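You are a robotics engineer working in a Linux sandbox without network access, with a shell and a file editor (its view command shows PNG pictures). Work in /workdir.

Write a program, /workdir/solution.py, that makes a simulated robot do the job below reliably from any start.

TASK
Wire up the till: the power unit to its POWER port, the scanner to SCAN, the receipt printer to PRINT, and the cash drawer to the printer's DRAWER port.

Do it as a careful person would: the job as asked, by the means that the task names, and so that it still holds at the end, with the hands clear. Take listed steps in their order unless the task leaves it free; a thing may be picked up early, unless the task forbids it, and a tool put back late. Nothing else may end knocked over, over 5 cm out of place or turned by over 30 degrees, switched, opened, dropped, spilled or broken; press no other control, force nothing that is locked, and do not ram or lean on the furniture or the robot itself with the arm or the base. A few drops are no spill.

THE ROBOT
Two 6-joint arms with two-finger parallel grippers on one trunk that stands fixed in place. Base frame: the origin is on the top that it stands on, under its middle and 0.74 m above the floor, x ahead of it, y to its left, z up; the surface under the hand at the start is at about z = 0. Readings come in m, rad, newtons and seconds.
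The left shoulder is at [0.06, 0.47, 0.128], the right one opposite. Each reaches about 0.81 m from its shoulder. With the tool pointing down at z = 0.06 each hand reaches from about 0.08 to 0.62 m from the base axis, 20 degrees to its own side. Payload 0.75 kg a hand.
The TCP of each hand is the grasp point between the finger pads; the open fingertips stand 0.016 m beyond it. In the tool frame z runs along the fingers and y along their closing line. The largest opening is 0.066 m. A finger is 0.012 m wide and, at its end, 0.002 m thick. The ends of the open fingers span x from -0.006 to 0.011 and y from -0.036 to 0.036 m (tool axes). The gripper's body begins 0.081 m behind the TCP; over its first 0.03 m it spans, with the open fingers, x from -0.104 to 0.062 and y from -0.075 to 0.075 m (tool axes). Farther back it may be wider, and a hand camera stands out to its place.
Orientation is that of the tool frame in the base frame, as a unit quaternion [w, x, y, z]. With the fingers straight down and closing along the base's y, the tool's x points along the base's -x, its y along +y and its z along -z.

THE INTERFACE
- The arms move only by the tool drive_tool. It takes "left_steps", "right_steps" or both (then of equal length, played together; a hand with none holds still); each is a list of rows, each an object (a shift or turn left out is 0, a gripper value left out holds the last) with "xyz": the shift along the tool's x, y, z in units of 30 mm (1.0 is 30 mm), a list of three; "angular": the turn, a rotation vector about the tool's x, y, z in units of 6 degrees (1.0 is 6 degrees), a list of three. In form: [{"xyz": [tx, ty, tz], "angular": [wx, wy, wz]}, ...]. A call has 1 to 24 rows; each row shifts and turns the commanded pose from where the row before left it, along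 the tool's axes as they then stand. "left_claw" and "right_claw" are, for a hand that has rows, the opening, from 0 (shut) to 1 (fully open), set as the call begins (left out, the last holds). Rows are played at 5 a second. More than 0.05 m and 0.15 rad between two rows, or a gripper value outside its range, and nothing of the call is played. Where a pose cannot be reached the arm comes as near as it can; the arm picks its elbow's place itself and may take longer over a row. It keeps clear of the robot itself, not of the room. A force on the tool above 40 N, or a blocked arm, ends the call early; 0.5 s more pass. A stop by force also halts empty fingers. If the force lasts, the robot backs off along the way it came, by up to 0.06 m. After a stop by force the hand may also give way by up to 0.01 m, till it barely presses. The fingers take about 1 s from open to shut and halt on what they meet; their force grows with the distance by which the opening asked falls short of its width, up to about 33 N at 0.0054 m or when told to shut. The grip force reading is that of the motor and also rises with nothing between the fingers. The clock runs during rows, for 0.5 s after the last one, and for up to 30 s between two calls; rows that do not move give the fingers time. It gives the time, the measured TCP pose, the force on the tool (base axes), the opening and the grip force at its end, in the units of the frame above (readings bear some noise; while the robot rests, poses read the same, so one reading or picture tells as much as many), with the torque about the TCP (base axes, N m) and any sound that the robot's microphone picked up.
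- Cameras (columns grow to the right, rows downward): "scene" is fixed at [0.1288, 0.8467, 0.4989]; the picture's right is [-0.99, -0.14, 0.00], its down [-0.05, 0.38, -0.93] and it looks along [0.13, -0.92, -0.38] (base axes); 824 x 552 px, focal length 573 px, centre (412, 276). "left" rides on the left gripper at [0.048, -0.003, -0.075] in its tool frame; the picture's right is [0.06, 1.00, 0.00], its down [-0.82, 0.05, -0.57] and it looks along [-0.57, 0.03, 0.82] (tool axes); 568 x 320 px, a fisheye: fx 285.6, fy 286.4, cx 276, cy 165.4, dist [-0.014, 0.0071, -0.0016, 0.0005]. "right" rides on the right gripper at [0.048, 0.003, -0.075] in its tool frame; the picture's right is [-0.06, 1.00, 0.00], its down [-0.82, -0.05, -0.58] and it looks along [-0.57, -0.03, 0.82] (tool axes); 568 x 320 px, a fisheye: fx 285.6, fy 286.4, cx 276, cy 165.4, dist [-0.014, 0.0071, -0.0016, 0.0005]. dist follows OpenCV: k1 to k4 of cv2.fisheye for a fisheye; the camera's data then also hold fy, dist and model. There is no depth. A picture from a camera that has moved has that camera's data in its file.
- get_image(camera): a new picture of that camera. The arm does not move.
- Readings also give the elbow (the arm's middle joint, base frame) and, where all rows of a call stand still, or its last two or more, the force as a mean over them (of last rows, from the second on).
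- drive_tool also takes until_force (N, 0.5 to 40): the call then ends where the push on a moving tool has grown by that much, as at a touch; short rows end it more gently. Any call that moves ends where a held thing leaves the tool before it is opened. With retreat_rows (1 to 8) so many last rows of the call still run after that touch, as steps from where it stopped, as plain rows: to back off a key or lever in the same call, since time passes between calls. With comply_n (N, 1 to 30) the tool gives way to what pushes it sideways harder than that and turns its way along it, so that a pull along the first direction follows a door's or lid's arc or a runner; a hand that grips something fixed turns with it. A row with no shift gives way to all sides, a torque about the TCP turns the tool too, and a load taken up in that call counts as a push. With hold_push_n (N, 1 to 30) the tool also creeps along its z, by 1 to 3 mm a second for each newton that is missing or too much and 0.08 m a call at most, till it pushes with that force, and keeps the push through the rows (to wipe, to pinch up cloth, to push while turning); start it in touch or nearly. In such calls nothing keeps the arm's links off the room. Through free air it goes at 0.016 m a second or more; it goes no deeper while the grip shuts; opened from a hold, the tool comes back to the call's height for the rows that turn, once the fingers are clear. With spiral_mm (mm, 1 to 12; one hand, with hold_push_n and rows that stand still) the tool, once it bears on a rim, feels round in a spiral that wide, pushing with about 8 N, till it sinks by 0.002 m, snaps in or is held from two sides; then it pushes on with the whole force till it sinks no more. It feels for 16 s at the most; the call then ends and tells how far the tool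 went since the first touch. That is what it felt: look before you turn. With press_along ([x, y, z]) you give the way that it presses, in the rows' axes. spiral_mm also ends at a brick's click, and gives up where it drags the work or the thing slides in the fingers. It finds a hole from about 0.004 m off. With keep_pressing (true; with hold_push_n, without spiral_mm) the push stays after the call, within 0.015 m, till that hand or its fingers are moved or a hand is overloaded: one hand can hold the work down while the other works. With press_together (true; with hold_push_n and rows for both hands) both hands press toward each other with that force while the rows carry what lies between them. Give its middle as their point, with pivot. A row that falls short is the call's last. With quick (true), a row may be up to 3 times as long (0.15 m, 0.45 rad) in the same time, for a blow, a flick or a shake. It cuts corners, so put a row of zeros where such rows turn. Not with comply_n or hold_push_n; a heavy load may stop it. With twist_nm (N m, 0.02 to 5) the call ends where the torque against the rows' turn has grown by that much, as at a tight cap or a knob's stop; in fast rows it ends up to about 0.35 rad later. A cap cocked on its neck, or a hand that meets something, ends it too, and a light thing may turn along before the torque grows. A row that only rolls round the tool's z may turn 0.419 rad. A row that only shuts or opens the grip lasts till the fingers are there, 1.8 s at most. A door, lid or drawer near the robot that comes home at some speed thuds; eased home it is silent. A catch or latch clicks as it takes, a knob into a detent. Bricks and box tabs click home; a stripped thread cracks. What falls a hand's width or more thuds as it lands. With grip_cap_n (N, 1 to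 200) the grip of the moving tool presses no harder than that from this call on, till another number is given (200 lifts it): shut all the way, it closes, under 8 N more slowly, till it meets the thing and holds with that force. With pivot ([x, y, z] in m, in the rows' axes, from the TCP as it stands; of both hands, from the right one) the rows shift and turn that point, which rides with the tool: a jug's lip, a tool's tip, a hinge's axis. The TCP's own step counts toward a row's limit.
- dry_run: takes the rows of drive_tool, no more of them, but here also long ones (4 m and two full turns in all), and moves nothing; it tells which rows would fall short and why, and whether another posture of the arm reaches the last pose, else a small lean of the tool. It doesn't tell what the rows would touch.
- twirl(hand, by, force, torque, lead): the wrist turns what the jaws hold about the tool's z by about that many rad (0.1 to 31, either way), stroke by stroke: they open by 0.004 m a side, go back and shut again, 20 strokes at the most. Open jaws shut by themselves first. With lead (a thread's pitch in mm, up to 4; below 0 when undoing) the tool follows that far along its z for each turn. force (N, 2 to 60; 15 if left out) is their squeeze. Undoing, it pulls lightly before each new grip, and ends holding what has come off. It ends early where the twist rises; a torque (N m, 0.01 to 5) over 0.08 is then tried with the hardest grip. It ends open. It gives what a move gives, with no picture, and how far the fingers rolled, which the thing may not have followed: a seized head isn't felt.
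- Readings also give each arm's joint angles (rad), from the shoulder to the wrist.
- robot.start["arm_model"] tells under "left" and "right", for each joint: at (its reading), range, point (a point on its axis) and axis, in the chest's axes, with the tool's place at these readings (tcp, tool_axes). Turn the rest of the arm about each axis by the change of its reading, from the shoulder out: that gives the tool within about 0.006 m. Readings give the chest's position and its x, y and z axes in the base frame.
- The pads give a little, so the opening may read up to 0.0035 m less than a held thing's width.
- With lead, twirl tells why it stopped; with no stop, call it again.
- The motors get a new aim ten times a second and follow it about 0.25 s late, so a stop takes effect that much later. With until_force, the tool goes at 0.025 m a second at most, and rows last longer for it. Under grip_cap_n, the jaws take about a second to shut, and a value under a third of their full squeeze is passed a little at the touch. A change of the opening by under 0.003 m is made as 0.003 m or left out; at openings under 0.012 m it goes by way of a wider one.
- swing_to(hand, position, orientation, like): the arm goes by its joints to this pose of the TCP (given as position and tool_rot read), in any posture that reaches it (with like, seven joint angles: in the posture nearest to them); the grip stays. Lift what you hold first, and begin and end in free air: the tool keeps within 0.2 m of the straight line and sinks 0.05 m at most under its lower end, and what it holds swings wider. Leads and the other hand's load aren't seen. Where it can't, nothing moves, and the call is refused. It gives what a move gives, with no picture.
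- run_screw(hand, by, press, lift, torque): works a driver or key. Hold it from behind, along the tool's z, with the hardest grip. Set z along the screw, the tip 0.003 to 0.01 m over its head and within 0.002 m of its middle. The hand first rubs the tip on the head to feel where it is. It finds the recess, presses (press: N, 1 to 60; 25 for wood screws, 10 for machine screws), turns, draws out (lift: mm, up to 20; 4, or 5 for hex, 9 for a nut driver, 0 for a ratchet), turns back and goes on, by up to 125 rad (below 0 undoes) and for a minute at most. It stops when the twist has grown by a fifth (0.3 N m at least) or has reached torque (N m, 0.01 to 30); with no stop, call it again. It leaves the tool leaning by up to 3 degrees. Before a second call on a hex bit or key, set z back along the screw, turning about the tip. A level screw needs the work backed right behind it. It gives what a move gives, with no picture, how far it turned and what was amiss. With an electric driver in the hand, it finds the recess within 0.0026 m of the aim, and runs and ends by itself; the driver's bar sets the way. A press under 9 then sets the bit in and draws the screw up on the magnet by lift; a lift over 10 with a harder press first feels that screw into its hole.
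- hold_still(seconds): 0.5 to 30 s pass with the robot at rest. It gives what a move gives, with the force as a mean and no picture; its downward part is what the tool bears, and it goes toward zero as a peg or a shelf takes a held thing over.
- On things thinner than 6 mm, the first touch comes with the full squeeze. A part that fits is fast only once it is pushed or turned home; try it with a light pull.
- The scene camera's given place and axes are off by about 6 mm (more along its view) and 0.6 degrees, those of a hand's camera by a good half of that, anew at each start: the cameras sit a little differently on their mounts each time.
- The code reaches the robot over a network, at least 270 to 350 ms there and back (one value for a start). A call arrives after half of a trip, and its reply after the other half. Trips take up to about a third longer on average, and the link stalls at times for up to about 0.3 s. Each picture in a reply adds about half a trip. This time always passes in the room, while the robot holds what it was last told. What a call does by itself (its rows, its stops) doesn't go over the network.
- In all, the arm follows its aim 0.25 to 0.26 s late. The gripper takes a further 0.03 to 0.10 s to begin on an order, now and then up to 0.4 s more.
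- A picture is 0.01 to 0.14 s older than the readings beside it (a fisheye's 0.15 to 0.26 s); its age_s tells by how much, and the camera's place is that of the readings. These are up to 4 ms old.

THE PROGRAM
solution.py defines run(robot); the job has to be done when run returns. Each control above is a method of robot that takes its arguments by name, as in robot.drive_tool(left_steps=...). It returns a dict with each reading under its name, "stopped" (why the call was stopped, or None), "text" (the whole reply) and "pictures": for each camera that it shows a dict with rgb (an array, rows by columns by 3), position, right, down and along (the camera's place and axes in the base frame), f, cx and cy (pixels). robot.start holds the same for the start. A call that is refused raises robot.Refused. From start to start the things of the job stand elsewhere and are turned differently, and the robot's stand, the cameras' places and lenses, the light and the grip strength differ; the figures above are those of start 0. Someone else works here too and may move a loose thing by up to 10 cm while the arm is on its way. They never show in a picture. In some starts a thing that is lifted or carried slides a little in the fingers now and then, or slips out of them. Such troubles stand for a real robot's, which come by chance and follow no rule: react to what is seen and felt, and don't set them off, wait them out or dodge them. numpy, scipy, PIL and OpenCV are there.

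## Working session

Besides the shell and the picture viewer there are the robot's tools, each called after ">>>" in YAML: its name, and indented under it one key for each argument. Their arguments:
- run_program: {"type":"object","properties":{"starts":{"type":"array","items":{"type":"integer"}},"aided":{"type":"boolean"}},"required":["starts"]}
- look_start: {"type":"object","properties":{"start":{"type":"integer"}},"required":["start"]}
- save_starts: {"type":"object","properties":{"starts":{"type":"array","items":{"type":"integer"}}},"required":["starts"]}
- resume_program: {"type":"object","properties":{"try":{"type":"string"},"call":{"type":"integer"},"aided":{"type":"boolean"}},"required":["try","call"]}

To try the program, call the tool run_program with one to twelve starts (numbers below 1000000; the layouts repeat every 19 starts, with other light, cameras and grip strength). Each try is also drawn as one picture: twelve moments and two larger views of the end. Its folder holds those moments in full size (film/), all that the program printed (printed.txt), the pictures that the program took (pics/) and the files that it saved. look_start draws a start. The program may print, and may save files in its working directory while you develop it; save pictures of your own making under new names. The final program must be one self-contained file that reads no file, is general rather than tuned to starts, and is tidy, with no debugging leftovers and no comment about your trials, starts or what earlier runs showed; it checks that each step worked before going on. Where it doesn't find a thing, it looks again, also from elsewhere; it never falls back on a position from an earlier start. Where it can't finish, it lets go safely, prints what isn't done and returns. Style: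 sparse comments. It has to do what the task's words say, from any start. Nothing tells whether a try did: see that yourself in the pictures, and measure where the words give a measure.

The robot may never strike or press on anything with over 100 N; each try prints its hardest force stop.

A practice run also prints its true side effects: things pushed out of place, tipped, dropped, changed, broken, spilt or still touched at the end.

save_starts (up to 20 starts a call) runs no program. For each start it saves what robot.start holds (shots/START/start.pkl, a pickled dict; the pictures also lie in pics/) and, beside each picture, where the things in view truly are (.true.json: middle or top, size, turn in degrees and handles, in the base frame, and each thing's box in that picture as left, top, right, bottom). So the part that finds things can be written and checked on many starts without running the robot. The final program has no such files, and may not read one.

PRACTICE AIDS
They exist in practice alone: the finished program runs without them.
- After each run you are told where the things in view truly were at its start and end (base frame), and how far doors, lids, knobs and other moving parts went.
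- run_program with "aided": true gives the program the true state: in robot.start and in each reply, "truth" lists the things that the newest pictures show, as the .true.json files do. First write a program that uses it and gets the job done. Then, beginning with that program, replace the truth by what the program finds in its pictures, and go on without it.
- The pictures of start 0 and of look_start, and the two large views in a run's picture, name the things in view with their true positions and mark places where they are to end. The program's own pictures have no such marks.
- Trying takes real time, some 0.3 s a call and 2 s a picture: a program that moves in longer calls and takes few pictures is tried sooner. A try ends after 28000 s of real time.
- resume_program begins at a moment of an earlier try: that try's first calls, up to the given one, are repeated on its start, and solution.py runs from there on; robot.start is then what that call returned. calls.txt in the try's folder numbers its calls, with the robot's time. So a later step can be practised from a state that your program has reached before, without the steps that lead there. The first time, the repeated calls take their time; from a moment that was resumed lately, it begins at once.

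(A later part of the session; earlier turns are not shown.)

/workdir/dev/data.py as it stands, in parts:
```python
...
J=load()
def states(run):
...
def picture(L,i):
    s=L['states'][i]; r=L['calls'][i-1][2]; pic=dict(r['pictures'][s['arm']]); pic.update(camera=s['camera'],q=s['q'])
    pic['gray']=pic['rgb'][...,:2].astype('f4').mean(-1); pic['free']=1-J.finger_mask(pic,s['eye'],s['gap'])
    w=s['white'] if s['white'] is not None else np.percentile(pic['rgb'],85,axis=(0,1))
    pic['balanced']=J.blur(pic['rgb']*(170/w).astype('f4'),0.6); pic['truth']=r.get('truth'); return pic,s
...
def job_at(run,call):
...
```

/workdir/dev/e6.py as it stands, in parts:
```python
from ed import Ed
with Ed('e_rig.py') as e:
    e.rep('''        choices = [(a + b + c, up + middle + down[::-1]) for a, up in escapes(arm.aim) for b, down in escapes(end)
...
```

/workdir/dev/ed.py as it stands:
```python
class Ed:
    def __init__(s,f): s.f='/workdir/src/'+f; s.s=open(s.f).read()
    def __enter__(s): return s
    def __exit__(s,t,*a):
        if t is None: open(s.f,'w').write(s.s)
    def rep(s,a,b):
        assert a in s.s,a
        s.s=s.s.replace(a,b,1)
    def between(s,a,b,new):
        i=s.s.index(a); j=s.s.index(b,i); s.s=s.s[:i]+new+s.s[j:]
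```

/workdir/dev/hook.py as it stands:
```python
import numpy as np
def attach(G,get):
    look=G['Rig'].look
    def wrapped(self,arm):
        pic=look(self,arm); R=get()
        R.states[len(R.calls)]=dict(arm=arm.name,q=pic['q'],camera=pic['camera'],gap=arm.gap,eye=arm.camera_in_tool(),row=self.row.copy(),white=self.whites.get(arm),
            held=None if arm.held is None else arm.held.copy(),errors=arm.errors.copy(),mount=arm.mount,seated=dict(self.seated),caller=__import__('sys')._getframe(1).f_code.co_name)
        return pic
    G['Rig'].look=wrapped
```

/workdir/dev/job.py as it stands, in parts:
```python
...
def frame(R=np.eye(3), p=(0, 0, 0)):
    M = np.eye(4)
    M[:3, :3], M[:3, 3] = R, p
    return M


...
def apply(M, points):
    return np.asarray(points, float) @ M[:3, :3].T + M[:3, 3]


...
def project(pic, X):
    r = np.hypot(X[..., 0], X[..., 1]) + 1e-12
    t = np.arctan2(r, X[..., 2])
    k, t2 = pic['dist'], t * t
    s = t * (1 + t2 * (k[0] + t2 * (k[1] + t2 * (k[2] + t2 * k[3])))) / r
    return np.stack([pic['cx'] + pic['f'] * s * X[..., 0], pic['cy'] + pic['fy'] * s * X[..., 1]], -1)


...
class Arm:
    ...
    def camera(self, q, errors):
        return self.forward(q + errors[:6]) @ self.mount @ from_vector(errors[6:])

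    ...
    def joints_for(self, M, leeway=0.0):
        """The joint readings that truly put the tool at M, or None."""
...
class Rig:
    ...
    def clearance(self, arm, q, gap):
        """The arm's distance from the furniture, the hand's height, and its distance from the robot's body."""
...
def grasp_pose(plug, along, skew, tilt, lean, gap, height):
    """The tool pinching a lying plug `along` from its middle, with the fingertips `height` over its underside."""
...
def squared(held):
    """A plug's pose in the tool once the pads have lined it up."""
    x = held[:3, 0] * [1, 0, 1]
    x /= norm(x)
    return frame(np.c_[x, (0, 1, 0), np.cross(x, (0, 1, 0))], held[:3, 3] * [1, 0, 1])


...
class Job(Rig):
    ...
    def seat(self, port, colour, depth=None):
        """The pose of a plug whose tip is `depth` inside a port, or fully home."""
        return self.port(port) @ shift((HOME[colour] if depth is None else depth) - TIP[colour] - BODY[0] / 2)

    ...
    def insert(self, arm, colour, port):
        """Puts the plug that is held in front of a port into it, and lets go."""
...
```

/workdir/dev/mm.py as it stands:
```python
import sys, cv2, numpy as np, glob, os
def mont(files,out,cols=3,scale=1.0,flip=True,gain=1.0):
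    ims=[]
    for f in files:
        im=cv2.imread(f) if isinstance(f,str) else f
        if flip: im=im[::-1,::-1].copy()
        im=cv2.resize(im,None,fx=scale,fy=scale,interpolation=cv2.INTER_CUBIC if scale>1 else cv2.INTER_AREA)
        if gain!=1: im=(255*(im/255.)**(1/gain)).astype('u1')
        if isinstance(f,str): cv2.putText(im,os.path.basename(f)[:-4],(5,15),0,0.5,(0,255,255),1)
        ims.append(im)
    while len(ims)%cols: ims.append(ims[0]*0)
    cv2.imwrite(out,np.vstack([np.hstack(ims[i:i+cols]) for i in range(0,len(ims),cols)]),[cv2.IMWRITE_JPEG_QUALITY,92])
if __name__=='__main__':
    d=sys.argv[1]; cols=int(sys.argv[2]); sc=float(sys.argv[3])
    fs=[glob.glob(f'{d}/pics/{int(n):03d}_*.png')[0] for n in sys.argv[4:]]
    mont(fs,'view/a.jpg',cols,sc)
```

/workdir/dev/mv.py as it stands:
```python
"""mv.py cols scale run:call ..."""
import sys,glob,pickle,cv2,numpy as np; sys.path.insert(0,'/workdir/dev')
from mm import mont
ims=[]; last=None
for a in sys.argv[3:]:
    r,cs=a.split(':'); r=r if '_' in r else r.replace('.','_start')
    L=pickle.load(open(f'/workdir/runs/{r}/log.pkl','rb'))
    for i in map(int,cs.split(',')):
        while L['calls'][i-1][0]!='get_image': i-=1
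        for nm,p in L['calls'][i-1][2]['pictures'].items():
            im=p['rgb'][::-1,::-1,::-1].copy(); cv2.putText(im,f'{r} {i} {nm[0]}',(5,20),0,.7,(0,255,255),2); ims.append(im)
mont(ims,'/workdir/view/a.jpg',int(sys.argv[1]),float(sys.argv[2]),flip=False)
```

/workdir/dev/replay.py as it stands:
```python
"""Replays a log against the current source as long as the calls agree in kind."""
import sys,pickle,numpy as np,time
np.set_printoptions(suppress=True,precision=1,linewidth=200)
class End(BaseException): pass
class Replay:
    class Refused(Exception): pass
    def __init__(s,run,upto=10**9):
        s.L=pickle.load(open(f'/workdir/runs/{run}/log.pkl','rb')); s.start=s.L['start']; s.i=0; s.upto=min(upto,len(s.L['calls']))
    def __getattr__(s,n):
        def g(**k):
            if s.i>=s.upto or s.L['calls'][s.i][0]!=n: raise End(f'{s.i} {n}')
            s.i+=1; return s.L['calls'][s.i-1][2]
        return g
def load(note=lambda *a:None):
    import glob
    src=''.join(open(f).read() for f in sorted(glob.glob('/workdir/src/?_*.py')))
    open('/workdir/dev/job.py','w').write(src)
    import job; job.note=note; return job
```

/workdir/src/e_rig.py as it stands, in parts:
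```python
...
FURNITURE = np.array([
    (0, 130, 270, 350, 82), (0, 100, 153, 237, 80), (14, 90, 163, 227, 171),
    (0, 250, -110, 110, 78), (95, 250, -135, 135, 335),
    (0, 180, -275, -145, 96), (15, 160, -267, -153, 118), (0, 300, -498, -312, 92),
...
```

View /workdir/view/a.jpg

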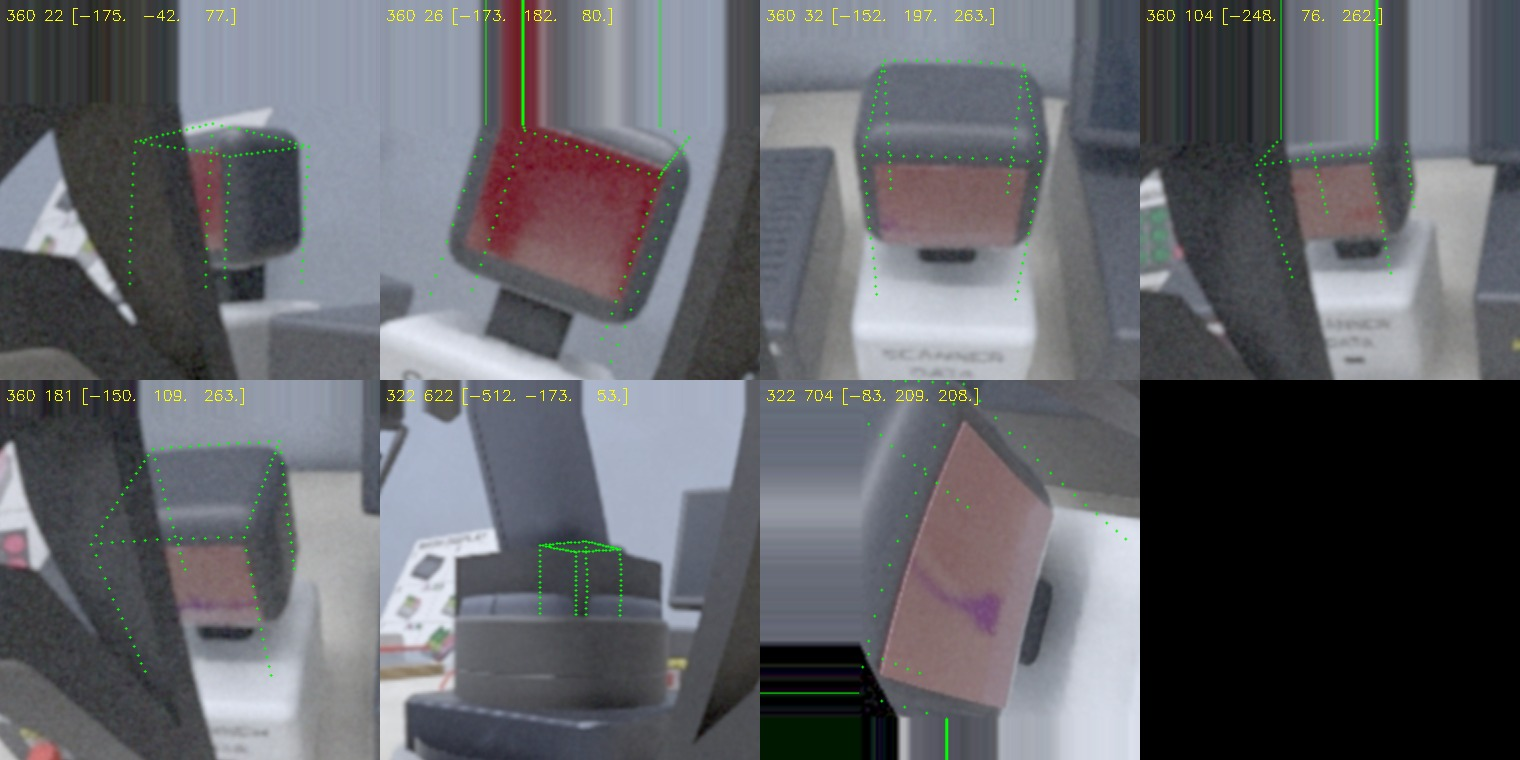

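```bash
cd /workdir/dev; python3 w2.py "[(15,85,159,231,183)]" 057_start360 057_start322 057_start227; cat ../src/c_plug.py
```

```text
7
# ---------------------------------------------------------------- plugs
# Plug frame: origin in the middle of the body, x towards the tip, z up.
BODY, ROUNDING = np.array([0.030, 0.017, 0.015]), 0.003
TIP = {'red': 0.010, 'blue': 0.010, 'black': 0.010, 'yellow': 0.014}
LYING, CABLE = BODY[2] / 2, 0.002
HULL = np.array([np.array(corner) * (BODY / 2 - ROUNDING + ROUNDING * (rot(2, a) @ rot(1, -b))[:, 0])
                 for corner in itertools.product((1, -1), repeat=3)
                 for a, b in itertools.product(np.linspace(0, np.pi / 2, 5), repeat=2)])
BOX = HULL[::6]
STEM = BOX * (0.6, 0.3, 0.33) - (0.022, 0, 0)
NOSE = BOX * (0.4, 0.85, 0.5) + (0.02, 0, 0)
SLIDES = [frame(rot(1, pitch), (x / 1000, 0, z / 1000))
          for x, z in ((0, 0), (5, 0), (-5, 0), (0, 3), (0, 6), (0, -3)) for pitch in (0, 0.25, -0.25)]


def likeness(rgb, colour):
    """From 0 to 1, in a picture balanced so that the counter is grey at 170."""
    r, g, b = np.moveaxis(rgb + 4.0, -1, 0)
    total = r + g + b
    if colour == 'red':
        return np.clip(((r - np.maximum(g, b)) / total - 0.05) / 0.13, 0, 1)
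    if colour == 'yellow':
        return np.clip(((np.minimum(r, g) - b) / total - 0.06) / 0.11, 0, 1)
    if colour == 'blue':
        return np.clip(np.minimum(((b - r) / total - 0.09) / 0.13, (b - r - 10) / 16), 0, 1)
    return np.clip(np.log(480 / total) / 1.5, 0, 1) * np.clip(2.5 - np.ptp(rgb, axis=-1) / (total / 3 + 30) / 0.2, 0, 1)


def silhouette(pic, M, *solids):
    """The pixels that convex solids cover, given in the frame M."""
    mask = np.zeros(pic['gray'].shape, 'u1')
    for points in solids:
        X = apply(inv(pic['camera']) @ M, points)
        if X[:, 2].min() > 0.02:
            cv2.fillConvexPoly(mask, cv2.convexHull(project(pic, X).round().astype('i4')), 1)
    return mask


def lead_cover(pic, colour):
    """How far each pixel shows a lead of this colour; shadows and tints do not count."""
    return np.clip((likeness(pic['balanced'], colour).astype('f4') - 0.55) / 0.2, 0, 1)


def other_leads(pic, colour, but=None):
    return np.max([lead_cover(pic, c) for c in TIP if c not in (colour, but)], 0)


def unhidden(pic, colour):
    """The picture with what other coloured leads hide marked as unseen."""
    hidden = cv2.dilate((other_leads(pic, colour, 'black') > 0.3).astype('u1'), np.ones((3, 3), 'u1'))
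    return dict(pic, free=pic['free'] & 1 - hidden, in_view=pic['free'])


def finger_outline(side, gap):
    """Corners of a finger as the hand's camera sees it, in tool axes."""
    corners = np.array([(-22.4, 5.3, -45), (-0.6, -0.7, 15), (9.5, -0.6, 15), (20.9, 25.3, -42)]) / 1000
    return (corners + [0, gap / 2, 0]) * [1, side, 1]


def finger_mask(pic, camera_in_tool, gap):
    v, u = np.indices(pic['gray'].shape)
    mask = (np.hypot(u - pic['cx'], v - pic['cy']) > 1.07 * pic['f']).astype('u1')
    for side in (1, -1):
        root = np.array([(0.0183, gap / 2 + 0.0194, -0.029), (0.027, gap / 2 + 0.032, -0.045),
                         (0.03, 0.1, -0.06), (-0.04, 0.1, -0.1)])
        corners = np.vstack([finger_outline(side, gap)[:3], root * [1, side, 1]])
        border = np.vstack([np.linspace(a, b, 12) for a, b in zip(corners, np.roll(corners, -1, 0))])
        cv2.fillPoly(mask, [project(pic, apply(inv(camera_in_tool), border)).round().astype('i4')], 1)
    return cv2.dilate(mask, np.ones((5, 5), 'u1'))


def with_normals(pic, M, points, tangents):
    uv = project(pic, apply(M, points))
    t = project(pic, apply(M, points + 0.05 * tangents)) - uv
    return uv, t[:, ::-1] * [1, -1] / (norm(t, axis=1, keepdims=True) + 1e-12)


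def plug_outline(pic, M, hull=HULL, step=0.0012):
    """Points on the silhouette of a plug at M in the camera's frame, their pixels and outward normals."""
    distance = norm(M[:3, 3])
    view = M[:3, 3] / distance
    across = np.cross([0, 1, 0], view)
    X = apply(M, hull)
    flat = X @ np.c_[across, np.cross(view, across)] / norm(across) / (X @ view)[:, None] * distance
    ring = cv2.convexHull(flat.astype('f4'), returnPoints=False)[:, 0]
    ring = np.r_[ring, ring[0]]
    length = np.r_[0, np.cumsum(norm(np.diff(flat[ring], axis=0), axis=1))]
    before, points, after = (np.stack([np.interp((np.arange(0, length[-1], step) + d) % length[-1], length, v)
                                       for v in hull[ring].T], -1) for d in (-step / 3, 0, step / 3))
    uv, normals = with_normals(pic, M, points, after - before)
    normals *= np.sign(((uv - uv.mean(0)) * normals).sum(1))[:, None]
    stem = project(pic, apply(M, np.outer(np.linspace(-0.014, -0.045, 14), [1, 0, 0])))
    keep = norm(uv[:, None] - stem, axis=-1).min(1) > 0.0048 * pic['f'] / distance
    keep &= (sample(pic['free'], uv[None], cv2.INTER_NEAREST)[0] > 0)
    return points[keep], uv[keep], normals[keep]


def find_edges(image, uv, normals, reach, colour):
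    """Where the colour ends along each normal, and how surely."""
    t = np.arange(-reach - 3, reach + 3.01, 0.5)
    along = normals[:, ::-1] * [-1, 1]
    profile = sum(sample(image, (uv + k * along)[:, None] + t[:, None] * normals[:, None]) for k in (-1, 0, 1)) / 3
    like = likeness(profile, colour)
    score = (norm(profile[:, 8:-4] - profile[:, 4:-8], axis=-1) * like[:, 2:-10]
             * np.clip(like[:, 2:-10] - like[:, 10:-2], 0, 1) * np.exp(-0.5 * (t[6:-6] / (reach + 1)) ** 2))
    i, k = np.arange(len(uv)), score.argmax(1)
    window = profile[i[:, None], k[:, None] + np.arange(2, 11)]
    step = window[:, 0] - window[:, -1]
    contrast = norm(step, axis=1)
    inside = np.clip(np.einsum('nkc,nc->nk', window - window[:, -1:], step) / (contrast[:, None] ** 2 + 1e-6), 0, 1)
    edges = uv + (t[k + 2] + 0.5 * (inside.sum(1) - 0.5))[:, None] * normals
    return edges, (score[i, k] > 5) * np.clip(contrast / 50, 0, 1)


def fit_outline(pic, guess, sigma, outline, colour, reaches):
    """Moves a thing (pose in the camera's frame) onto its edges: (pose, length of the outline that fits, share)."""
    prior, v = np.array(sigma, float) ** -2, np.zeros(6)
    for reach in reaches:
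        points, uv, normals = outline(pic, guess @ from_vector(v))
        if len(points) < 8:
            return guess, 0, 0.0
        edges, sure = find_edges(pic['balanced'], uv, normals, reach, colour)

        def misses(v):
            return ((project(pic, apply(guess @ from_vector(v), points)) - edges) * normals).sum(1)

        for _ in range(3):
            r, J = jacobian(misses, v)
            w = sure / (1 + (r / (0.3 * reach)) ** 2) ** 2 / (0.4 * reach) ** 2
            v = v - np.linalg.solve(J.T * w @ J + np.diag(prior), J.T * w @ r + prior * v)
    good = (abs(misses(v)) < 1) & (sure > 0.2)
    return guess @ from_vector(v), int(good.sum()), good.mean()


def judge_held(pic, M, colour):
    """How many points of a held plug's outline the picture bears out, and how many it contradicts."""
    points, uv, normals = plug_outline(pic, M)
    if len(points) < 8:
        return 0, 0
    (near, sure), (far, seen) = (find_edges(pic['balanced'], uv, normals, reach, colour) for reach in (2, 9))
    good = (abs(((near - uv) * normals).sum(1)) < 1) & (sure > 0.2)
    # The front edge can merge with the hole or a dark housing behind it.
    merged = np.where(seen > 0.2, (((far - uv) * normals).sum(1) > 0) & (points[:, 0] > 0), colour == 'black')
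    return int(good.sum()), int(np.sum(~good & ~merged))


def fit_held(pic, colour, guess):
    """A plug in the fingers that may have slid from `guess` (camera frame): its pose and how well that fits."""
    M = fit_outline(pic, guess, (0.001, 0.001, 0.001, 0.01, 0.02, 0.004), plug_outline, colour, (6, 4, 2, 2))[0]
    good, bad = judge_held(pic, M, colour)
    fits = [(good - bad + 3, M, good - bad)]
    for slide in SLIDES if bad > 3 or good < 28 else ():
        sigma = (0.003, 0.001, 0.002, 0.03, 0.08, 0.01)
        M = fit_outline(pic, guess @ slide, sigma, plug_outline, colour, (10, 6, 3, 2, 2))[0]
        support, slid = np.subtract(*judge_held(pic, M, colour)), to_vector(inv(guess) @ M)
        fits.append((support - 1000 * norm(slid[:3]) - 20 * abs(slid[4]), M, support))
    return max(fits, key=lambda fit: fit[0])[1:]


def fit_plugged(pic, colour, seat):
    """The pose of a plug that is home at `seat` (camera frame) or hangs part way out; None if there is none."""
    mouth = shift(BODY[0] / 2 + 0.004)
    straight = [shift(-out) for out in (0, 0.004, 0.008)]
    askew = [shift(-out) @ mouth @ frame(rot(2, yaw) @ rot(1, droop)) @ inv(mouth)
             for out, yaw, droop in itertools.product((0.005, 0.009), (0, 0.15, -0.15), (0, -0.2))]
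    for starts, sigma, least in ((straight, (0.003, 0.001, 0.0005, 0.01, 0.03, 0.03), 0.45),
                                 (askew, (0.003, 0.002, 0.001, 0.05, 0.08, 0.08), 0.55)):
        fits = [fit_outline(pic, seat @ start, sigma, plug_outline, colour, (6, 4, 3, 2)) for start in starts]
        M, _, share = max(fits, key=lambda fit: fit[1])
        note('home', starts is askew, to_vector(inv(seat) @ M) * 1000, share)
        if share > least:
            return M
    return None


def from_above(pic, xs, ys, z):
    """Pixels of a level grid, and which of them the camera sees well."""
    X, Y = np.meshgrid(xs, ys, indexing='ij')
    points = np.stack([X, Y, np.full_like(X, z)], -1)
    uv = project(pic, apply(inv(pic['camera']), points))
    distance = norm(points - pic['camera'][:3, 3], axis=-1)
    return uv, (sample(pic['free'], uv, cv2.INTER_NEAREST) > 0) & (distance < min(0.5, 2.6 * pic['camera'][2, 3]))


def stem_contrast(pic, like, M):
    """How clearly the strain relief stands out behind a plug at M; None if it is hidden."""
    X = inv(pic['camera']) @ M
    axis = apply(X, np.outer(np.linspace(-0.020, -0.040, 15), [1, 0, 0]))
    across = np.cross(X[:3, 0], X[:3, 3])
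    uv = project(pic, axis + np.array([0, -0.0058, 0.0058])[:, None, None] * across / norm(across))
    free, in_view = (sample(pic[mask], uv, cv2.INTER_NEAREST) for mask in ('free', 'in_view'))
    seen = np.flatnonzero(free[0] & in_view.all(0))[:8]
    middle, left, right = sample(like, uv)[:, seen]
    return np.mean(middle - 0.7 * np.minimum(left, right) - 0.3 * np.maximum(left, right)) if len(seen) > 2 else None


def best_cover(pic, like, place):
    """The lying plug near `place` whose body and strain relief cover the colour best: (overlap, pose)."""
    to_camera = inv(pic['camera'])
    centre = apply(to_camera, place)
    pixel = norm(centre) / pic['f']
    half, play = int(0.036 / pixel), int(0.008 / pixel)
    corner = project(pic, centre).round() - half
    grid = corner - play + np.stack(np.meshgrid(*[np.arange(2 * (half + play) + 1)] * 2), -1)
    free = sample(pic['free'], grid, cv2.INTER_NEAREST).astype('f4')
    seen = sample(like, grid, cv2.INTER_NEAREST) * free

    def filled(part):
        total, area = (cv2.matchTemplate(image, part.astype('f4'), cv2.TM_CCORR) for image in (seen, free))
        return total / (area + 0.1 * part.sum() + 1)

    tries = []
    for angle in np.radians(np.arange(0, 360, 10)):
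        M = frame(rot(2, angle), place)
        body, stem, tip = parts = np.zeros((3, 2 * half + 1, 2 * half + 1), 'u1')
        for part, points in zip(parts, (BOX, STEM, NOSE)):
            uv = project(pic, apply(to_camera @ M, points)) - corner
            cv2.fillConvexPoly(part, cv2.convexHull((16 * uv).astype('i4')), 1, 8, 4)
        wide = int(0.004 / pixel) * 2 + 1
        rim = cv2.dilate(body, np.ones((wide, wide), 'u1')) > (body | stem | tip)
        score = filled(body) + 0.4 * filled(stem > body) - filled(rim)
        r, c = np.unravel_index(score.argmax(), score.shape)
        tries.append((score[r, c], M, (c - play, r - play)))
    overlap, M, offset = max(tries, key=lambda t: t[0])
    rates = jacobian(lambda v: project(pic, apply(to_camera, place + np.r_[v, 0])), np.zeros(2))[1]
    return overlap, shift(*np.linalg.solve(rates, offset)) @ M


def fit_lying(pic, colour, guess):
    """A plug that lies flat, on its side or askew near `guess`: its pose, and how much of its outline fits."""
    level, fits = rot(2, np.radians(heading(guess))), []
    starts = [(frame(level, (*guess[:2, 3], BODY[2 - on_side] / 2)), on_side, (0.03, 0.05)) for on_side in (0, 1)]
    starts += [(frame(level @ rot(0, roll), (*guess[:2, 3], LYING + 0.003)), 0, (0.2, 0.15)) for roll in (0.3, -0.3)]
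    for start, on_side, tumble in starts + [(guess, 0, (0.1, 0.1))] * int(guess[2, 2] < 0.98):
        outline = functools.partial(plug_outline, hull=HULL[:, (0, 1 + on_side, 2 - on_side)])
        sigma = (0.004, 0.004, 0.002, *tumble, 0.2)
        M, count, share = fit_outline(pic, inv(pic['camera']) @ start, sigma, outline, colour, (5, 3, 2, 2))
        fits.append((pic['camera'] @ M, share * min(1, count / 35) - 0.15 * bool(fits)))
        if fits[0][1] > 0.85:
            break
    return max(fits, key=lambda fit: fit[1])


def blobs(pic, like, colour, front):
    """Places before the devices where a colour covers about as much as a plug does."""
    xs, ys = np.arange(-0.06, front, 0.0015), np.arange(-0.62, 0.62, 0.0015)
    uv, seen = from_above(pic, xs, ys, LYING)
    crossed = cv2.dilate((sample(other_leads(pic, colour), uv) > 0.3).astype('u1'), np.ones((3, 3), 'u1'))
    for level in (0.75, 0.6, 0.42) if colour == 'black' else (0.5,):
        area = ((sample(like, uv) > level) & seen).astype('u1')
        area |= crossed & cv2.morphologyEx(area, cv2.MORPH_CLOSE, np.ones((7, 7), 'u1'), borderValue=0)
        depth = 0.0015 * cv2.distanceTransform(area, cv2.DIST_L2, 5)
        count, labels, stats, middles = cv2.connectedComponentsWithStats((depth > 0.0058).astype('u1'))
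        for k in range(1, count):
            if stats[k, 2:4].max() < 35 and depth[labels == k].max() < 0.018:
                yield np.array([xs[0] + 0.0015 * middles[k, 1], ys[0] + 0.0015 * middles[k, 0], LYING])


def find_plugs(pic, colour, front, expected=None):
    """The plugs of a colour that lie in view before the devices; an expected one may be less distinct."""
    like = likeness(pic['balanced'], colour).astype('f4')
    places = [(place, 0.58) for place in blobs(pic, like, colour, front)]
    if expected is not None:
        places.append((np.r_[expected[:2, 3], LYING], 0.4))
    pic, plugs = unhidden(pic, colour), []
    for place, least in places:
        if any(norm(M[:3, 3] - place) < 0.014 for M in plugs):
            continue
        overlap, guess = best_cover(pic, like, place)
        if overlap < 0.35:
            continue
        M = fit_lying(pic, colour, guess)[0]
        M = max(M, M @ frame(rot(2, np.pi)), key=lambda P: stem_contrast(pic, like, P) or 0.2)
        M, share = fit_lying(pic, colour, M)
        known = expected is not None and norm((M - expected)[:2, 3]) < 0.012 and M[:3, 0] @ expected[:3, 0] > 0.9
        distinct = (share > least and (stem_contrast(pic, like, M) or 0) > 0.28) or (known and share > 0.7)
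        if distinct and all(norm((P - M)[:3, 3]) > 0.014 for P in plugs):
            plugs.append(M)
    return plugs
```

View /workdir/view/a.jpg

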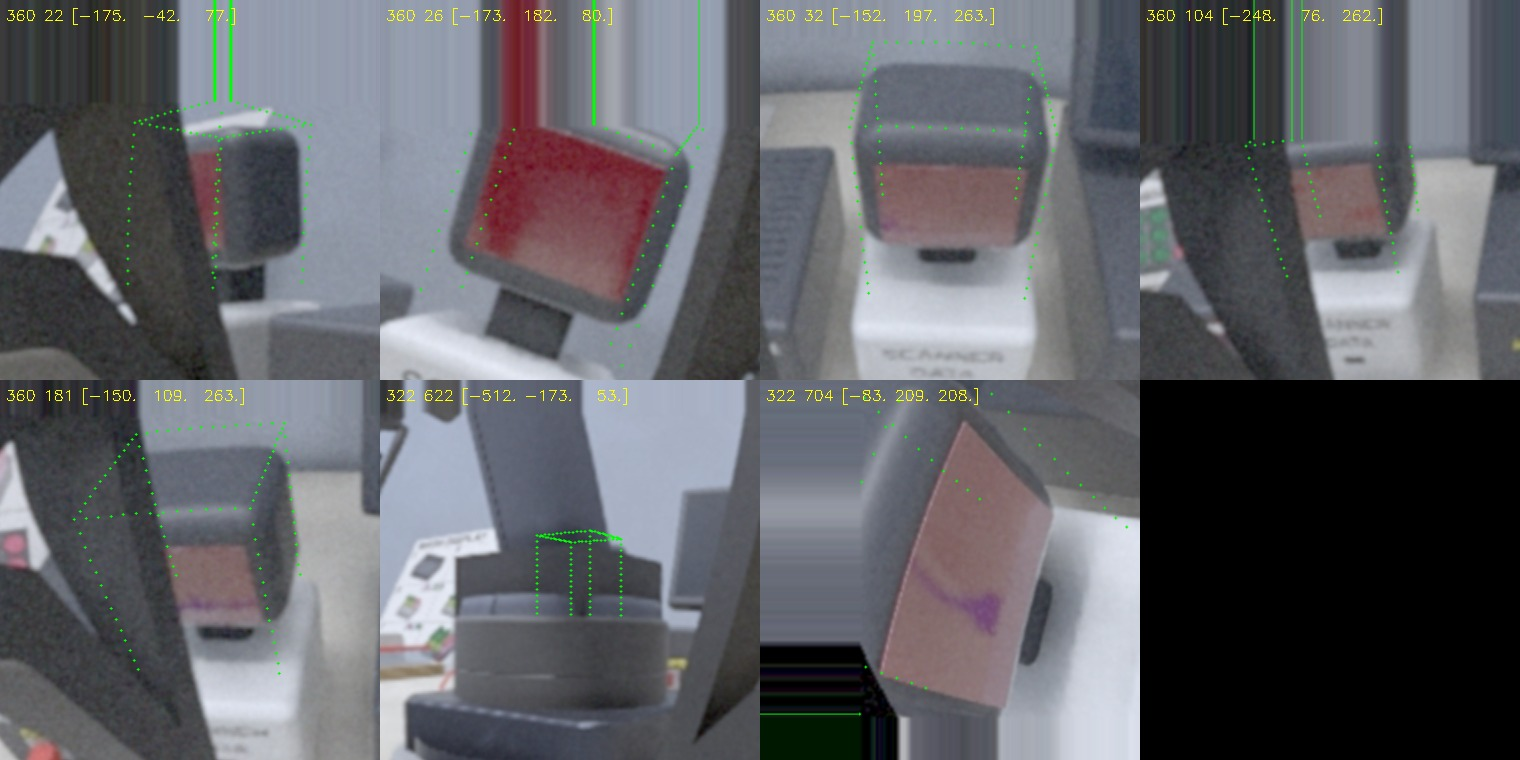

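```bash
cd /workdir/dev; cat > w3.py <<'Q'
from data import *
job,L=job_at('057_start227',60)
job.seated={}
F0=J.FURNITURE.copy()
for extra in ([],[(15,82,160,230,182)],[(20,80,160,230,182)],[(24,80,160,230,182),(17,80,160,230,177)]):
    J.FURNITURE=np.vstack([F0]+[np.array(e)/1000 for e in extra])
    out=[]
    for tilt in (16,24,28,32,40):
        plug=J.frame(np.eye(3),(0.3,0.2,J.LYING)); g=J.grasp_pose(plug,-0.003,0,tilt,0,0.027,0.002); held=J.squared(J.inv(g)@plug)
        q=job.left.joints_for(job.seat('SCANNER','blue')@J.inv(held)); out.append(job.clearance(job.left,q,0.028)[0]*1000)
    print(extra,np.array(out))
Q
python3 w3.py; grep -n "TROUBLE" ../runs/056*/notes.txt | cut -c1-170; ls -d ../runs/056*
```

```text
[] [-9.  -0.5  2.8  6.2  7.7]
[(15, 82, 160, 230, 182)] [-20.  -11.5  -5.6   4.2   7.7]
[(20, 80, 160, 230, 182)] [-20.  -10.3  -0.6   6.2   7.7]
[(24, 80, 160, 230, 182), (17, 80, 160, 230, 177)] [-20.   -6.5  -3.2   6.2   7.7]
42:[91] TROUBLE stopped in row 6 (left hand): the force on the tool passed its limit at 59 N (the readings are from after the stop); the commanded pose is now the measure
53:[114] TROUBLE stopped in row 7 (left hand): the arm was blocked; the commanded pose is now the measured one
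57:[123] TROUBLE the plug has moved
87:[232] TROUBLE the fingers do not hold the plug alone and squarely
95:[250] TROUBLE the fingers do not hold the plug alone and squarely
114:[288] TROUBLE the fingers do not hold the plug alone and squarely
122:[308] TROUBLE the fingers do not hold the plug alone and squarely
142:[353] TROUBLE the fingers do not hold the plug alone and squarely
150:[376] TROUBLE the fingers do not hold the plug alone and squarely
158:[399] TROUBLE the fingers do not hold the plug alone and squarely
177:[451] TROUBLE the fingers do not hold the plug alone and squarely
../runs/056_start208
```

```bash
cd /workdir/dev; cat > w4.py <<'Q'
from data import *
from mm import mont
ims=[]
run=sys.argv[1]; L=states(run); job,_=job_at(run,60); row=job.row
for i in map(int,sys.argv[2].split(',')):
    while i not in L['states']: i-=1
    pic,s=picture(L,i); a=getattr(job,s['arm']); pic['camera']=a.camera(s['q'],a.errors); sc=2
    im=np.clip(pic['balanced'][...,::-1],0,255).astype('u1'); im=(255*(im/255)**.5).astype('u1'); im=cv2.resize(im,None,fx=sc,fy=sc,interpolation=cv2.INTER_CUBIC)
    for x0,x1,y0,y1,h in J.FURNITURE[:9]:
        h-=row[2,3]; b=-row[2,3]
        for a,b in (((x0,y0,h),(x0,y1,h)),((x0,y0,h),(x1,y0,h)),((x0,y1,h),(x1,y1,h)),((x0,y0,b),(x0,y0,h)),((x0,y1,b),(x0,y1,h))):
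            X=J.apply(J.inv(pic['camera'])@row,np.linspace(a,b,30)); uv=J.project(pic,X)[X[:,2]>0.02]
            for p_ in uv: cv2.circle(im,tuple(((p_+.5)*sc).astype(int).tolist()),1,(0,255,0),-1)
    im=im[::-1,::-1].copy(); cv2.putText(im,f'{i}',(5,20),0,.7,(0,255,255),2); ims.append(im)
mont(ims,'/workdir/view/a.jpg',2,.7,flip=False)
Q
python3 w4.py 057_start227 5,9,13,15,22,26
```

```text
(no output)
```

View /workdir/view/a.jpg

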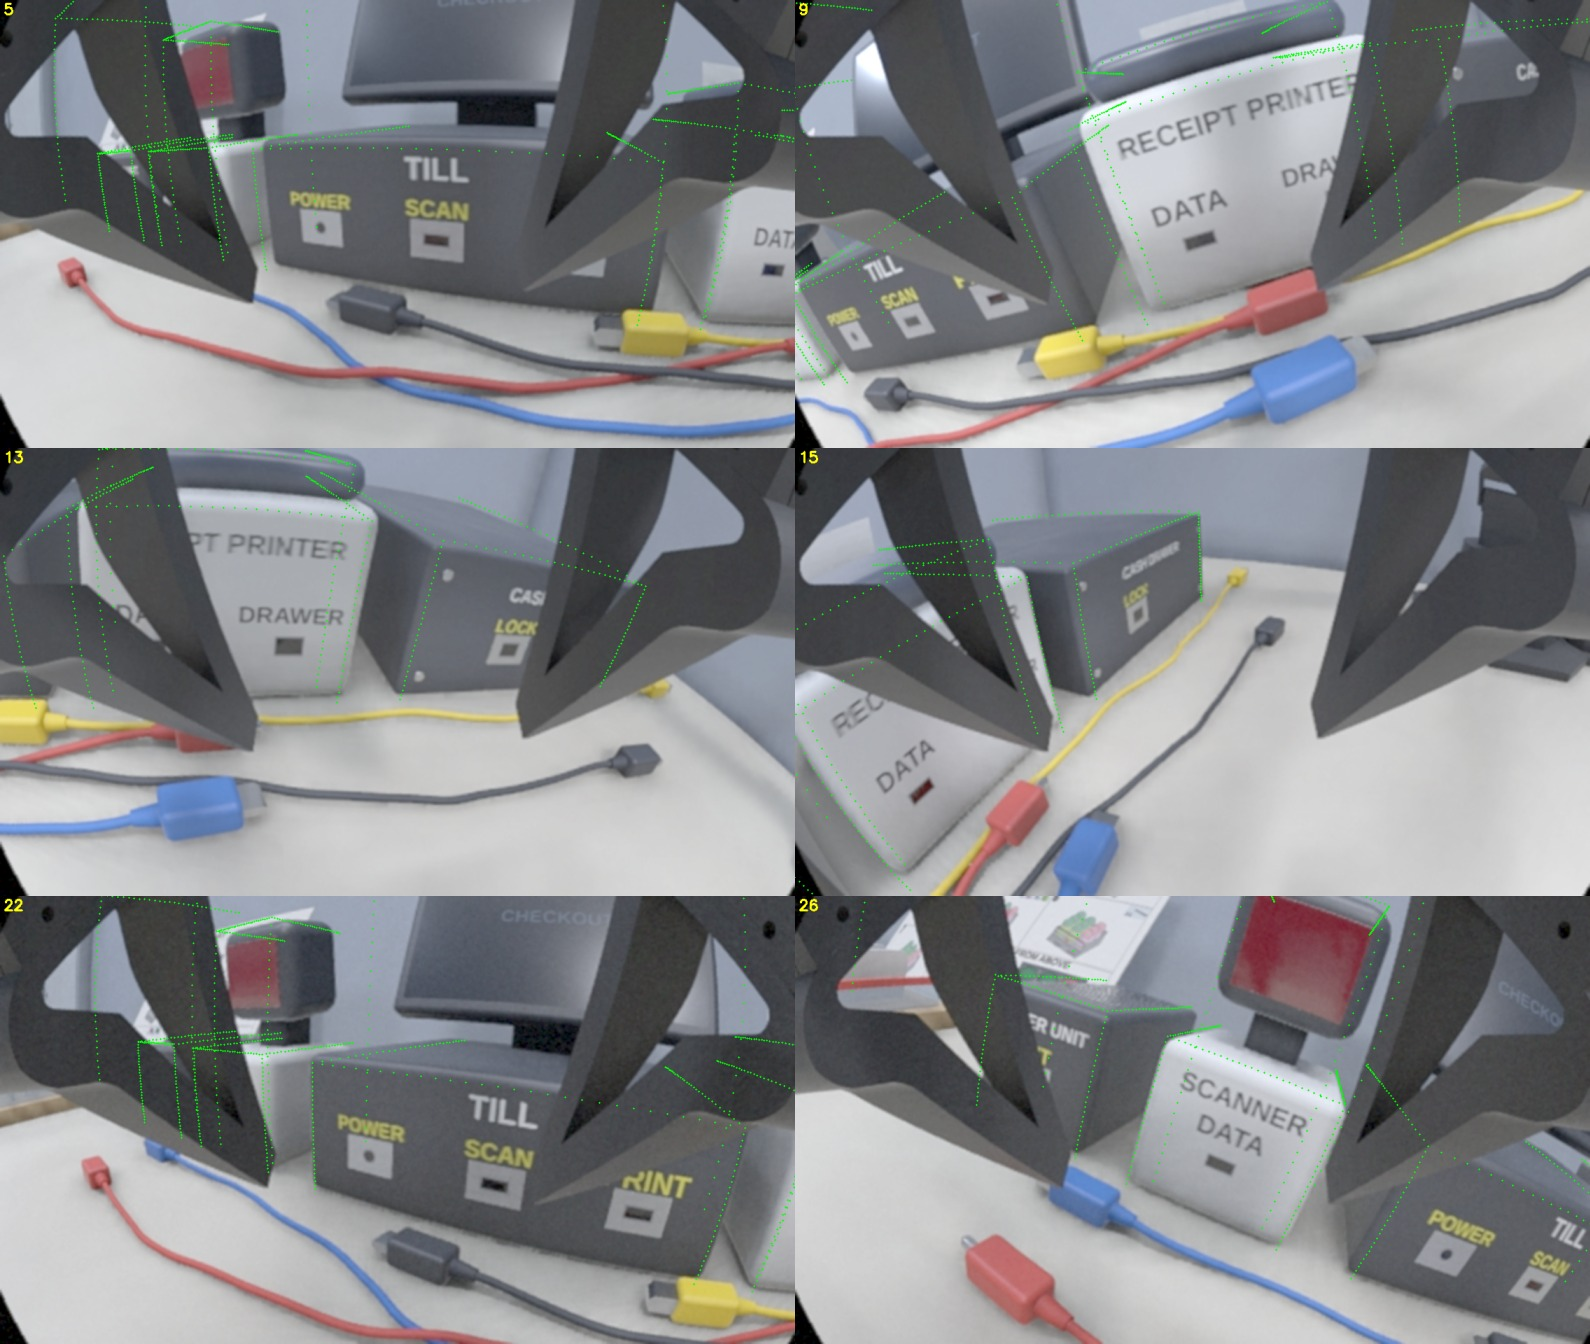

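```bash
cd /workdir/dev; cat > e_now.py <<'Q'
from ed import Ed
with Ed('e_rig.py') as e:
    e.rep("(14, 90, 163, 227, 171),\n","(14, 90, 163, 227, 171), (20, 80, 160, 230, 182),\n")
Q
PYTHONPATH=. python3 e_now.py; sed -n 30,56p ../runs/056_start208/notes.txt | cut -c1-200; python3 - <<'Q'
import pickle,numpy as np,sys
sys.path.insert(0,'.')
from data import *
np.set_printoptions(suppress=True,precision=3,linewidth=200)
L=pickle.load(open('/workdir/runs/056_start208/log.pkl','rb'))
for i in list(range(83,93))+list(range(108,115)):
    n,k,r=L['calls'][i]
    if n=='drive_tool': print(i+1,n,{a:(len(b) if isinstance(b,list) else b) for a,b in k.items()},(r.get('stopped') or '')[:20],np.array(r.get('left_position',[0])),np.array(r.get('left_tool_rot',[0])),np.array(r.get('left_ft_force',[0])),r['left_finger_gap'])
Q
```

```text
[52] home False [-0.2  0.2 -0.2 -0.4 12.6  2.8] 0.9254
[54] options [(8.9, 'l', [0.285, 0.361], 41, 'SCANNER'), (18.7, 'r', [0.285, 0.361], 41, 'SCANNER')]
[61] grasp blue SCANNER left [285.5 361.8   7.6] 40.51 4.795 [28.5 32.   0. ]
[65] hover [ 1.  -0.8  0.5 -0.7 -2.4  8.5] 0.832
[68] descent [ 0.4  0.3 -0.7] [-0.2  0.   2.7]
[69] gap 0.0139
[70] SIDE
[73] roll left 0.5844 1 [300.  330.    7.5] -4.489 [372.3  76.1  31.8]
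[79] roll left 0.5653 1 [275.  360.    7.5] 0.9354 [372.3  76.1  31.8]
[82] hover [  0.7  -0.7  -0.3 -23.3  -4.5  -6.4] 0.8172
[85] descent [ 0.7 -0.   0.7] [-0.2 -1.4  2.1]
[86] gap 0.0145
[91] TROUBLE stopped in row 6 (left hand): the force on the tool passed its limit at 59 N (the readings are from after the stop); the commanded pose is now the measured one
[100] options [(6.6, 'l', [0.325, 0.386], -1, 'SCANNER'), (20.0, 'r', [0.325, 0.386], -1, 'SCANNER')]
[104] grasp blue SCANNER left [324.  382.8  10.2] 8.337 9.86 [20.3 32.   0. ]
[104] snag 0.03
[104] pinch 1.962 0.08 [255.2 348.5   2. ] 43.34 [43.3 10.   0. ]
[106] pull [285.4 324.4   7.5] 56.48
[109] descent [0.8 0.3 0.7] [-2.1 -1.   8.9]
[110] gap 0.0023
[111] pulling 0.0021 [-0.9  0.8 -3.5]
[112] pulling 0.0021 [ 3.7  1.5 -5.2]
[113] pulling 0.0021 [15.2 20.5 -8.8]
[114] TROUBLE stopped in row 7 (left hand): the arm was blocked; the commanded pose is now the measured one
[116] options [(5.6, 'l', [0.32, 0.353], 1, 'SCANNER'), (18.4, 'r', [0.32, 0.353], 1, 'SCANNER')]
[120] grasp blue SCANNER left [319.8 350.   12.2] 7.428 0.8622 [ 7.4 32.   0. ]
[123] hover [  2.6   0.8   1.2  35.   44.3 -21.6] 0.2144
84 drive_tool {'left_steps': 3}  [0.286 0.363 0.031] [ 0.165 -0.233  0.957  0.049] [ 1.1 -0.8  2.2] 0.0271
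85 drive_tool {'left_steps': 4}  [0.29  0.364 0.023] [ 0.165 -0.231  0.957  0.049] [-0.2 -1.4  2.1] 0.0271
86 drive_tool {'left_steps': 5, 'left_claw': 0.0}  [0.29  0.365 0.023] [ 0.168 -0.229  0.957  0.05 ] [ 1.1 -0.7  1. ] 0.0145
87 drive_tool {'left_steps': 4}  [0.289 0.365 0.043] [ 0.165 -0.231  0.958  0.05 ] [-0.1 -0.2 -3.2] 0.0143
88 drive_tool {'left_steps': 2}  [0.289 0.366 0.062] [ 0.165 -0.231  0.957  0.053] [ 1.6  0.9 -5.1] 0.0034
89 drive_tool {'left_steps': 10}  [0.281 0.367 0.067] [0.184 0.014 0.983 0.011] [ 21.8   2.9 -10.9] 0.0036
90 drive_tool {'left_steps': 2}  [0.281 0.363 0.049] [0.186 0.011 0.983 0.   ] [12.6  5.3  0.6] 0.0036
91 drive_tool {'left_steps': 24} stopped in row 6 (le [0.29  0.373 0.085] [0.182 0.024 0.975 0.123] [ 11.1   1.5 -10.3] 0.004
92 drive_tool {'left_steps': 9}  [0.286 0.37  0.026] [0.179 0.029 0.976 0.122] [ 0.  -0.8  2.6] 0.0038
93 drive_tool {'left_steps': 3, 'left_claw': 0.40909090909090906}  [0.285 0.37  0.025] [0.178 0.029 0.976 0.122] [-0.2 -0.4  2.3] 0.0269
109 drive_tool {'left_steps': 4}  [0.255 0.35  0.018] [ 0.082 -0.337  0.937  0.033] [-2.1 -1.   8.9] 0.0178
110 drive_tool {'left_steps': 5, 'left_claw': 0.0}  [0.255 0.351 0.018] [ 0.084 -0.337  0.937  0.035] [-1.7  0.  11.2] 0.0023
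111 drive_tool {'left_steps': 2}  [0.255 0.349 0.024] [ 0.078 -0.337  0.938  0.033] [-0.9  0.8 -3.5] 0.0021
112 drive_tool {'left_steps': 9}  [0.255 0.343 0.079] [ 0.087 -0.335  0.938  0.037] [ 3.7  1.5 -5.2] 0.0021
113 drive_tool {'left_steps': 9}  [0.264 0.311 0.079] [ 0.097 -0.363  0.925  0.054] [15.2 20.5 -8.8] 0.0021
114 drive_tool {'left_steps': 11} stopped in row 7 (le [0.269 0.303 0.051] [ 0.103 -0.373  0.92   0.058] [ 5.8  3.7 -1.9] 0.0021
115 drive_tool {'left_steps': 9, 'left_claw': 1.0}  [0.277 0.263 0.213] [-0.005  0.038  0.999 -0.002] [-0.8 -0.6 -2.9] 0.0657
```

```bash
cd /workdir/dev; awk -F'[][]' '$2>=183 && $2<=375' ../runs/057_start322/notes.txt | grep -v "held\|face\|tip\|press\|home\|port" | cut -c1-200; python3 mv.py 3 0.9 057.322:186,190,208,212,265,271,296,327,352,365,369,373
```

```text
[186] options [(10.7, 'l', [0.31, 0.2], 89, 'PRINT'), (11.6, 'r', [0.31, 0.2], 89, 'PRINT'), (25.0, 'l', [0.323, -0.248], -94, 'PRINTER'), (16.1, 'r', [0.323, -0.248], -94, 'PRINTER')]
[190] grasp black PRINT left [307.9 198.7   6.6] 83.52 1.395 [83.5 24.   0. ]
[190] snag 0.14
[190] pinch 3.2 0.16 [316.6  41.3   2. ] 93.52 [93.5 10.   0. ]
[190] pinch 3.8 0.15 [316.   51.3   2. ] 93.52 [113.5  10.    0. ]
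[194] pull [187.8  64.6   7.5] 48.14
[197] descent [ 0.7 -1.   0.7] [ 1.9 -4.2  9. ]
[198] gap 0.0014
[199] pulling 0.0012 [-2.3  2.8 -1.8]
[200] pulling 0.0012 [ 0.2 -0.1 -3. ]
[209] pulling 0.001 [-2.5  8.6 -1. ]
[210] pulling 0.001 [0.1 8.4 0.7]
[218] options [(6.0, 'l', [0.191, -0.038], 0, 'PRINT'), (6.0, 'r', [0.191, -0.038], 0, 'PRINT'), (12.7, 'l', [0.252, -0.213], -81, 'PRINTER'), (3.6, 'r', [0.252, -0.213], -81, 'PRINTER')]
[222] grasp black PRINTER right [ 252.9 -211.5    6.1] -81.81 0 [-81.8  32.    0. ]
[225] hover [  2.8  -0.5   0.2   4.5 -41.1   6.6] 0.9692
[228] descent [-0.2  0.3  1. ] [-0.8  1.   2.5]
[229] descent [ 0.5 -0.7 -1.1] [-0.9  0.9  1.9]
[230] gap 0.0158
[232] hold 32 0 0.0158 0.0006954
[266] options [(7.5, 'l', [0.21, -0.044], 7, 'PRINT'), (7.4, 'r', [0.21, -0.044], 7, 'PRINT')]
[271] grasp black PRINT right [210.3 -43.8   7.3] 7.773 1.988 [ 7.8 32.   0. ]
[274] hover [  2.5  -1.   -0.3   3.4 -18.1   1.7] 0.8016
[277] descent [-0.6 -1.7 -0.4] [-1.3 -0.9  2.6]
[278] gap 0.0139
[279] SIDE
[286] TROUBLE the plug lies on its side and cannot be rolled
[291] options [(32.2, 'l', [0.213, -0.047], 8, 'PRINT'), (32.1, 'r', [0.213, -0.047], 8, 'PRINT')]
[296] grasp black PRINT right [213.1 -47.5   7.2] 7.588 6.362 [ 7.6 32.   0. ]
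[296] snag 0
[296] pinch 0.8 0.04 [173.4 -51.1   2. ] -2.412 [-2.4 10.   0. ]
[298] pull [163.3 -52.    7.5] 5.093
[301] descent [-1.4  0.8  1.3] [-1.3  1.   7.6]
[302] descent [-1.4  0.9  1.3] [-1.7  0.6  9.5]
[303] gap 0.0032
[304] pulling 0.0031 [ 0.  -0.4 -3.1]
[305] pulling 0.0031 [ 0.4  1.3 -3.7]
[306] pulling 0.0031 [ 8.8  3.1 -1. ]
[307] pulling 0.0031 [18.1 -3.9  4.5]
[322] options [(31.3, 'l', [0.203, -0.053], 12, 'PRINT'), (31.3, 'r', [0.203, -0.053], 12, 'PRINT')]
[327] grasp black PRINT right [202.9 -53.6   7. ] 12.21 6.036 [12.2 32.   0. ]
[330] hover [  2.7  -1.   -0.1   6.  -31.7   1.7] 0.8031
[333] descent [-0.9 -2.1 -1.1] [-1.6 -4.5  4.3]
[334] gap 0.0139
[335] SIDE
[342] TROUBLE the plug lies on its side and cannot be rolled
[347] options [(36.2, 'l', [0.205, -0.056], 12, 'PRINT'), (35.2, 'r', [0.205, -0.056], 12, 'PRINT')]
[352] grasp black PRINT right [205.5 -56.2   6.9] 11.4 10.46 [23.4 32.   0. ]
[352] snag 0
[352] pinch 1.465 0.06 [146.2 -63.7   2. ] 1.405 [ 1.4 10.   0. ]
[355] pull [155.9 -62.5   7.5] 7.24
[358] descent [-0.9 -0.   1.6] [-1.8 -1.6  7.8]
[359] descent [-0.9  0.1  1.5] [-2.2 -2.6  9.5]
[360] gap 0.0043
[361] pulling 0.0037 [-0.8  2.7 -2.5]
[362] pulling 0.0041 [ 0.9  0.1 -2.7]
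[363] pulling 0.0043 [10.4  3.2 -2.5]
[364] pulling 0.0041 [-0.3  0.5  1.1]
[369] options [(5.0, 'l', [0.298, -0.079], -4, 'PRINT'), (5.3, 'r', [0.298, -0.079], -4, 'PRINT')]
[373] grasp black PRINT left [299.6 -78.1   6.2] -4.675 0.02661 [-4.7 32.   0. ]
```

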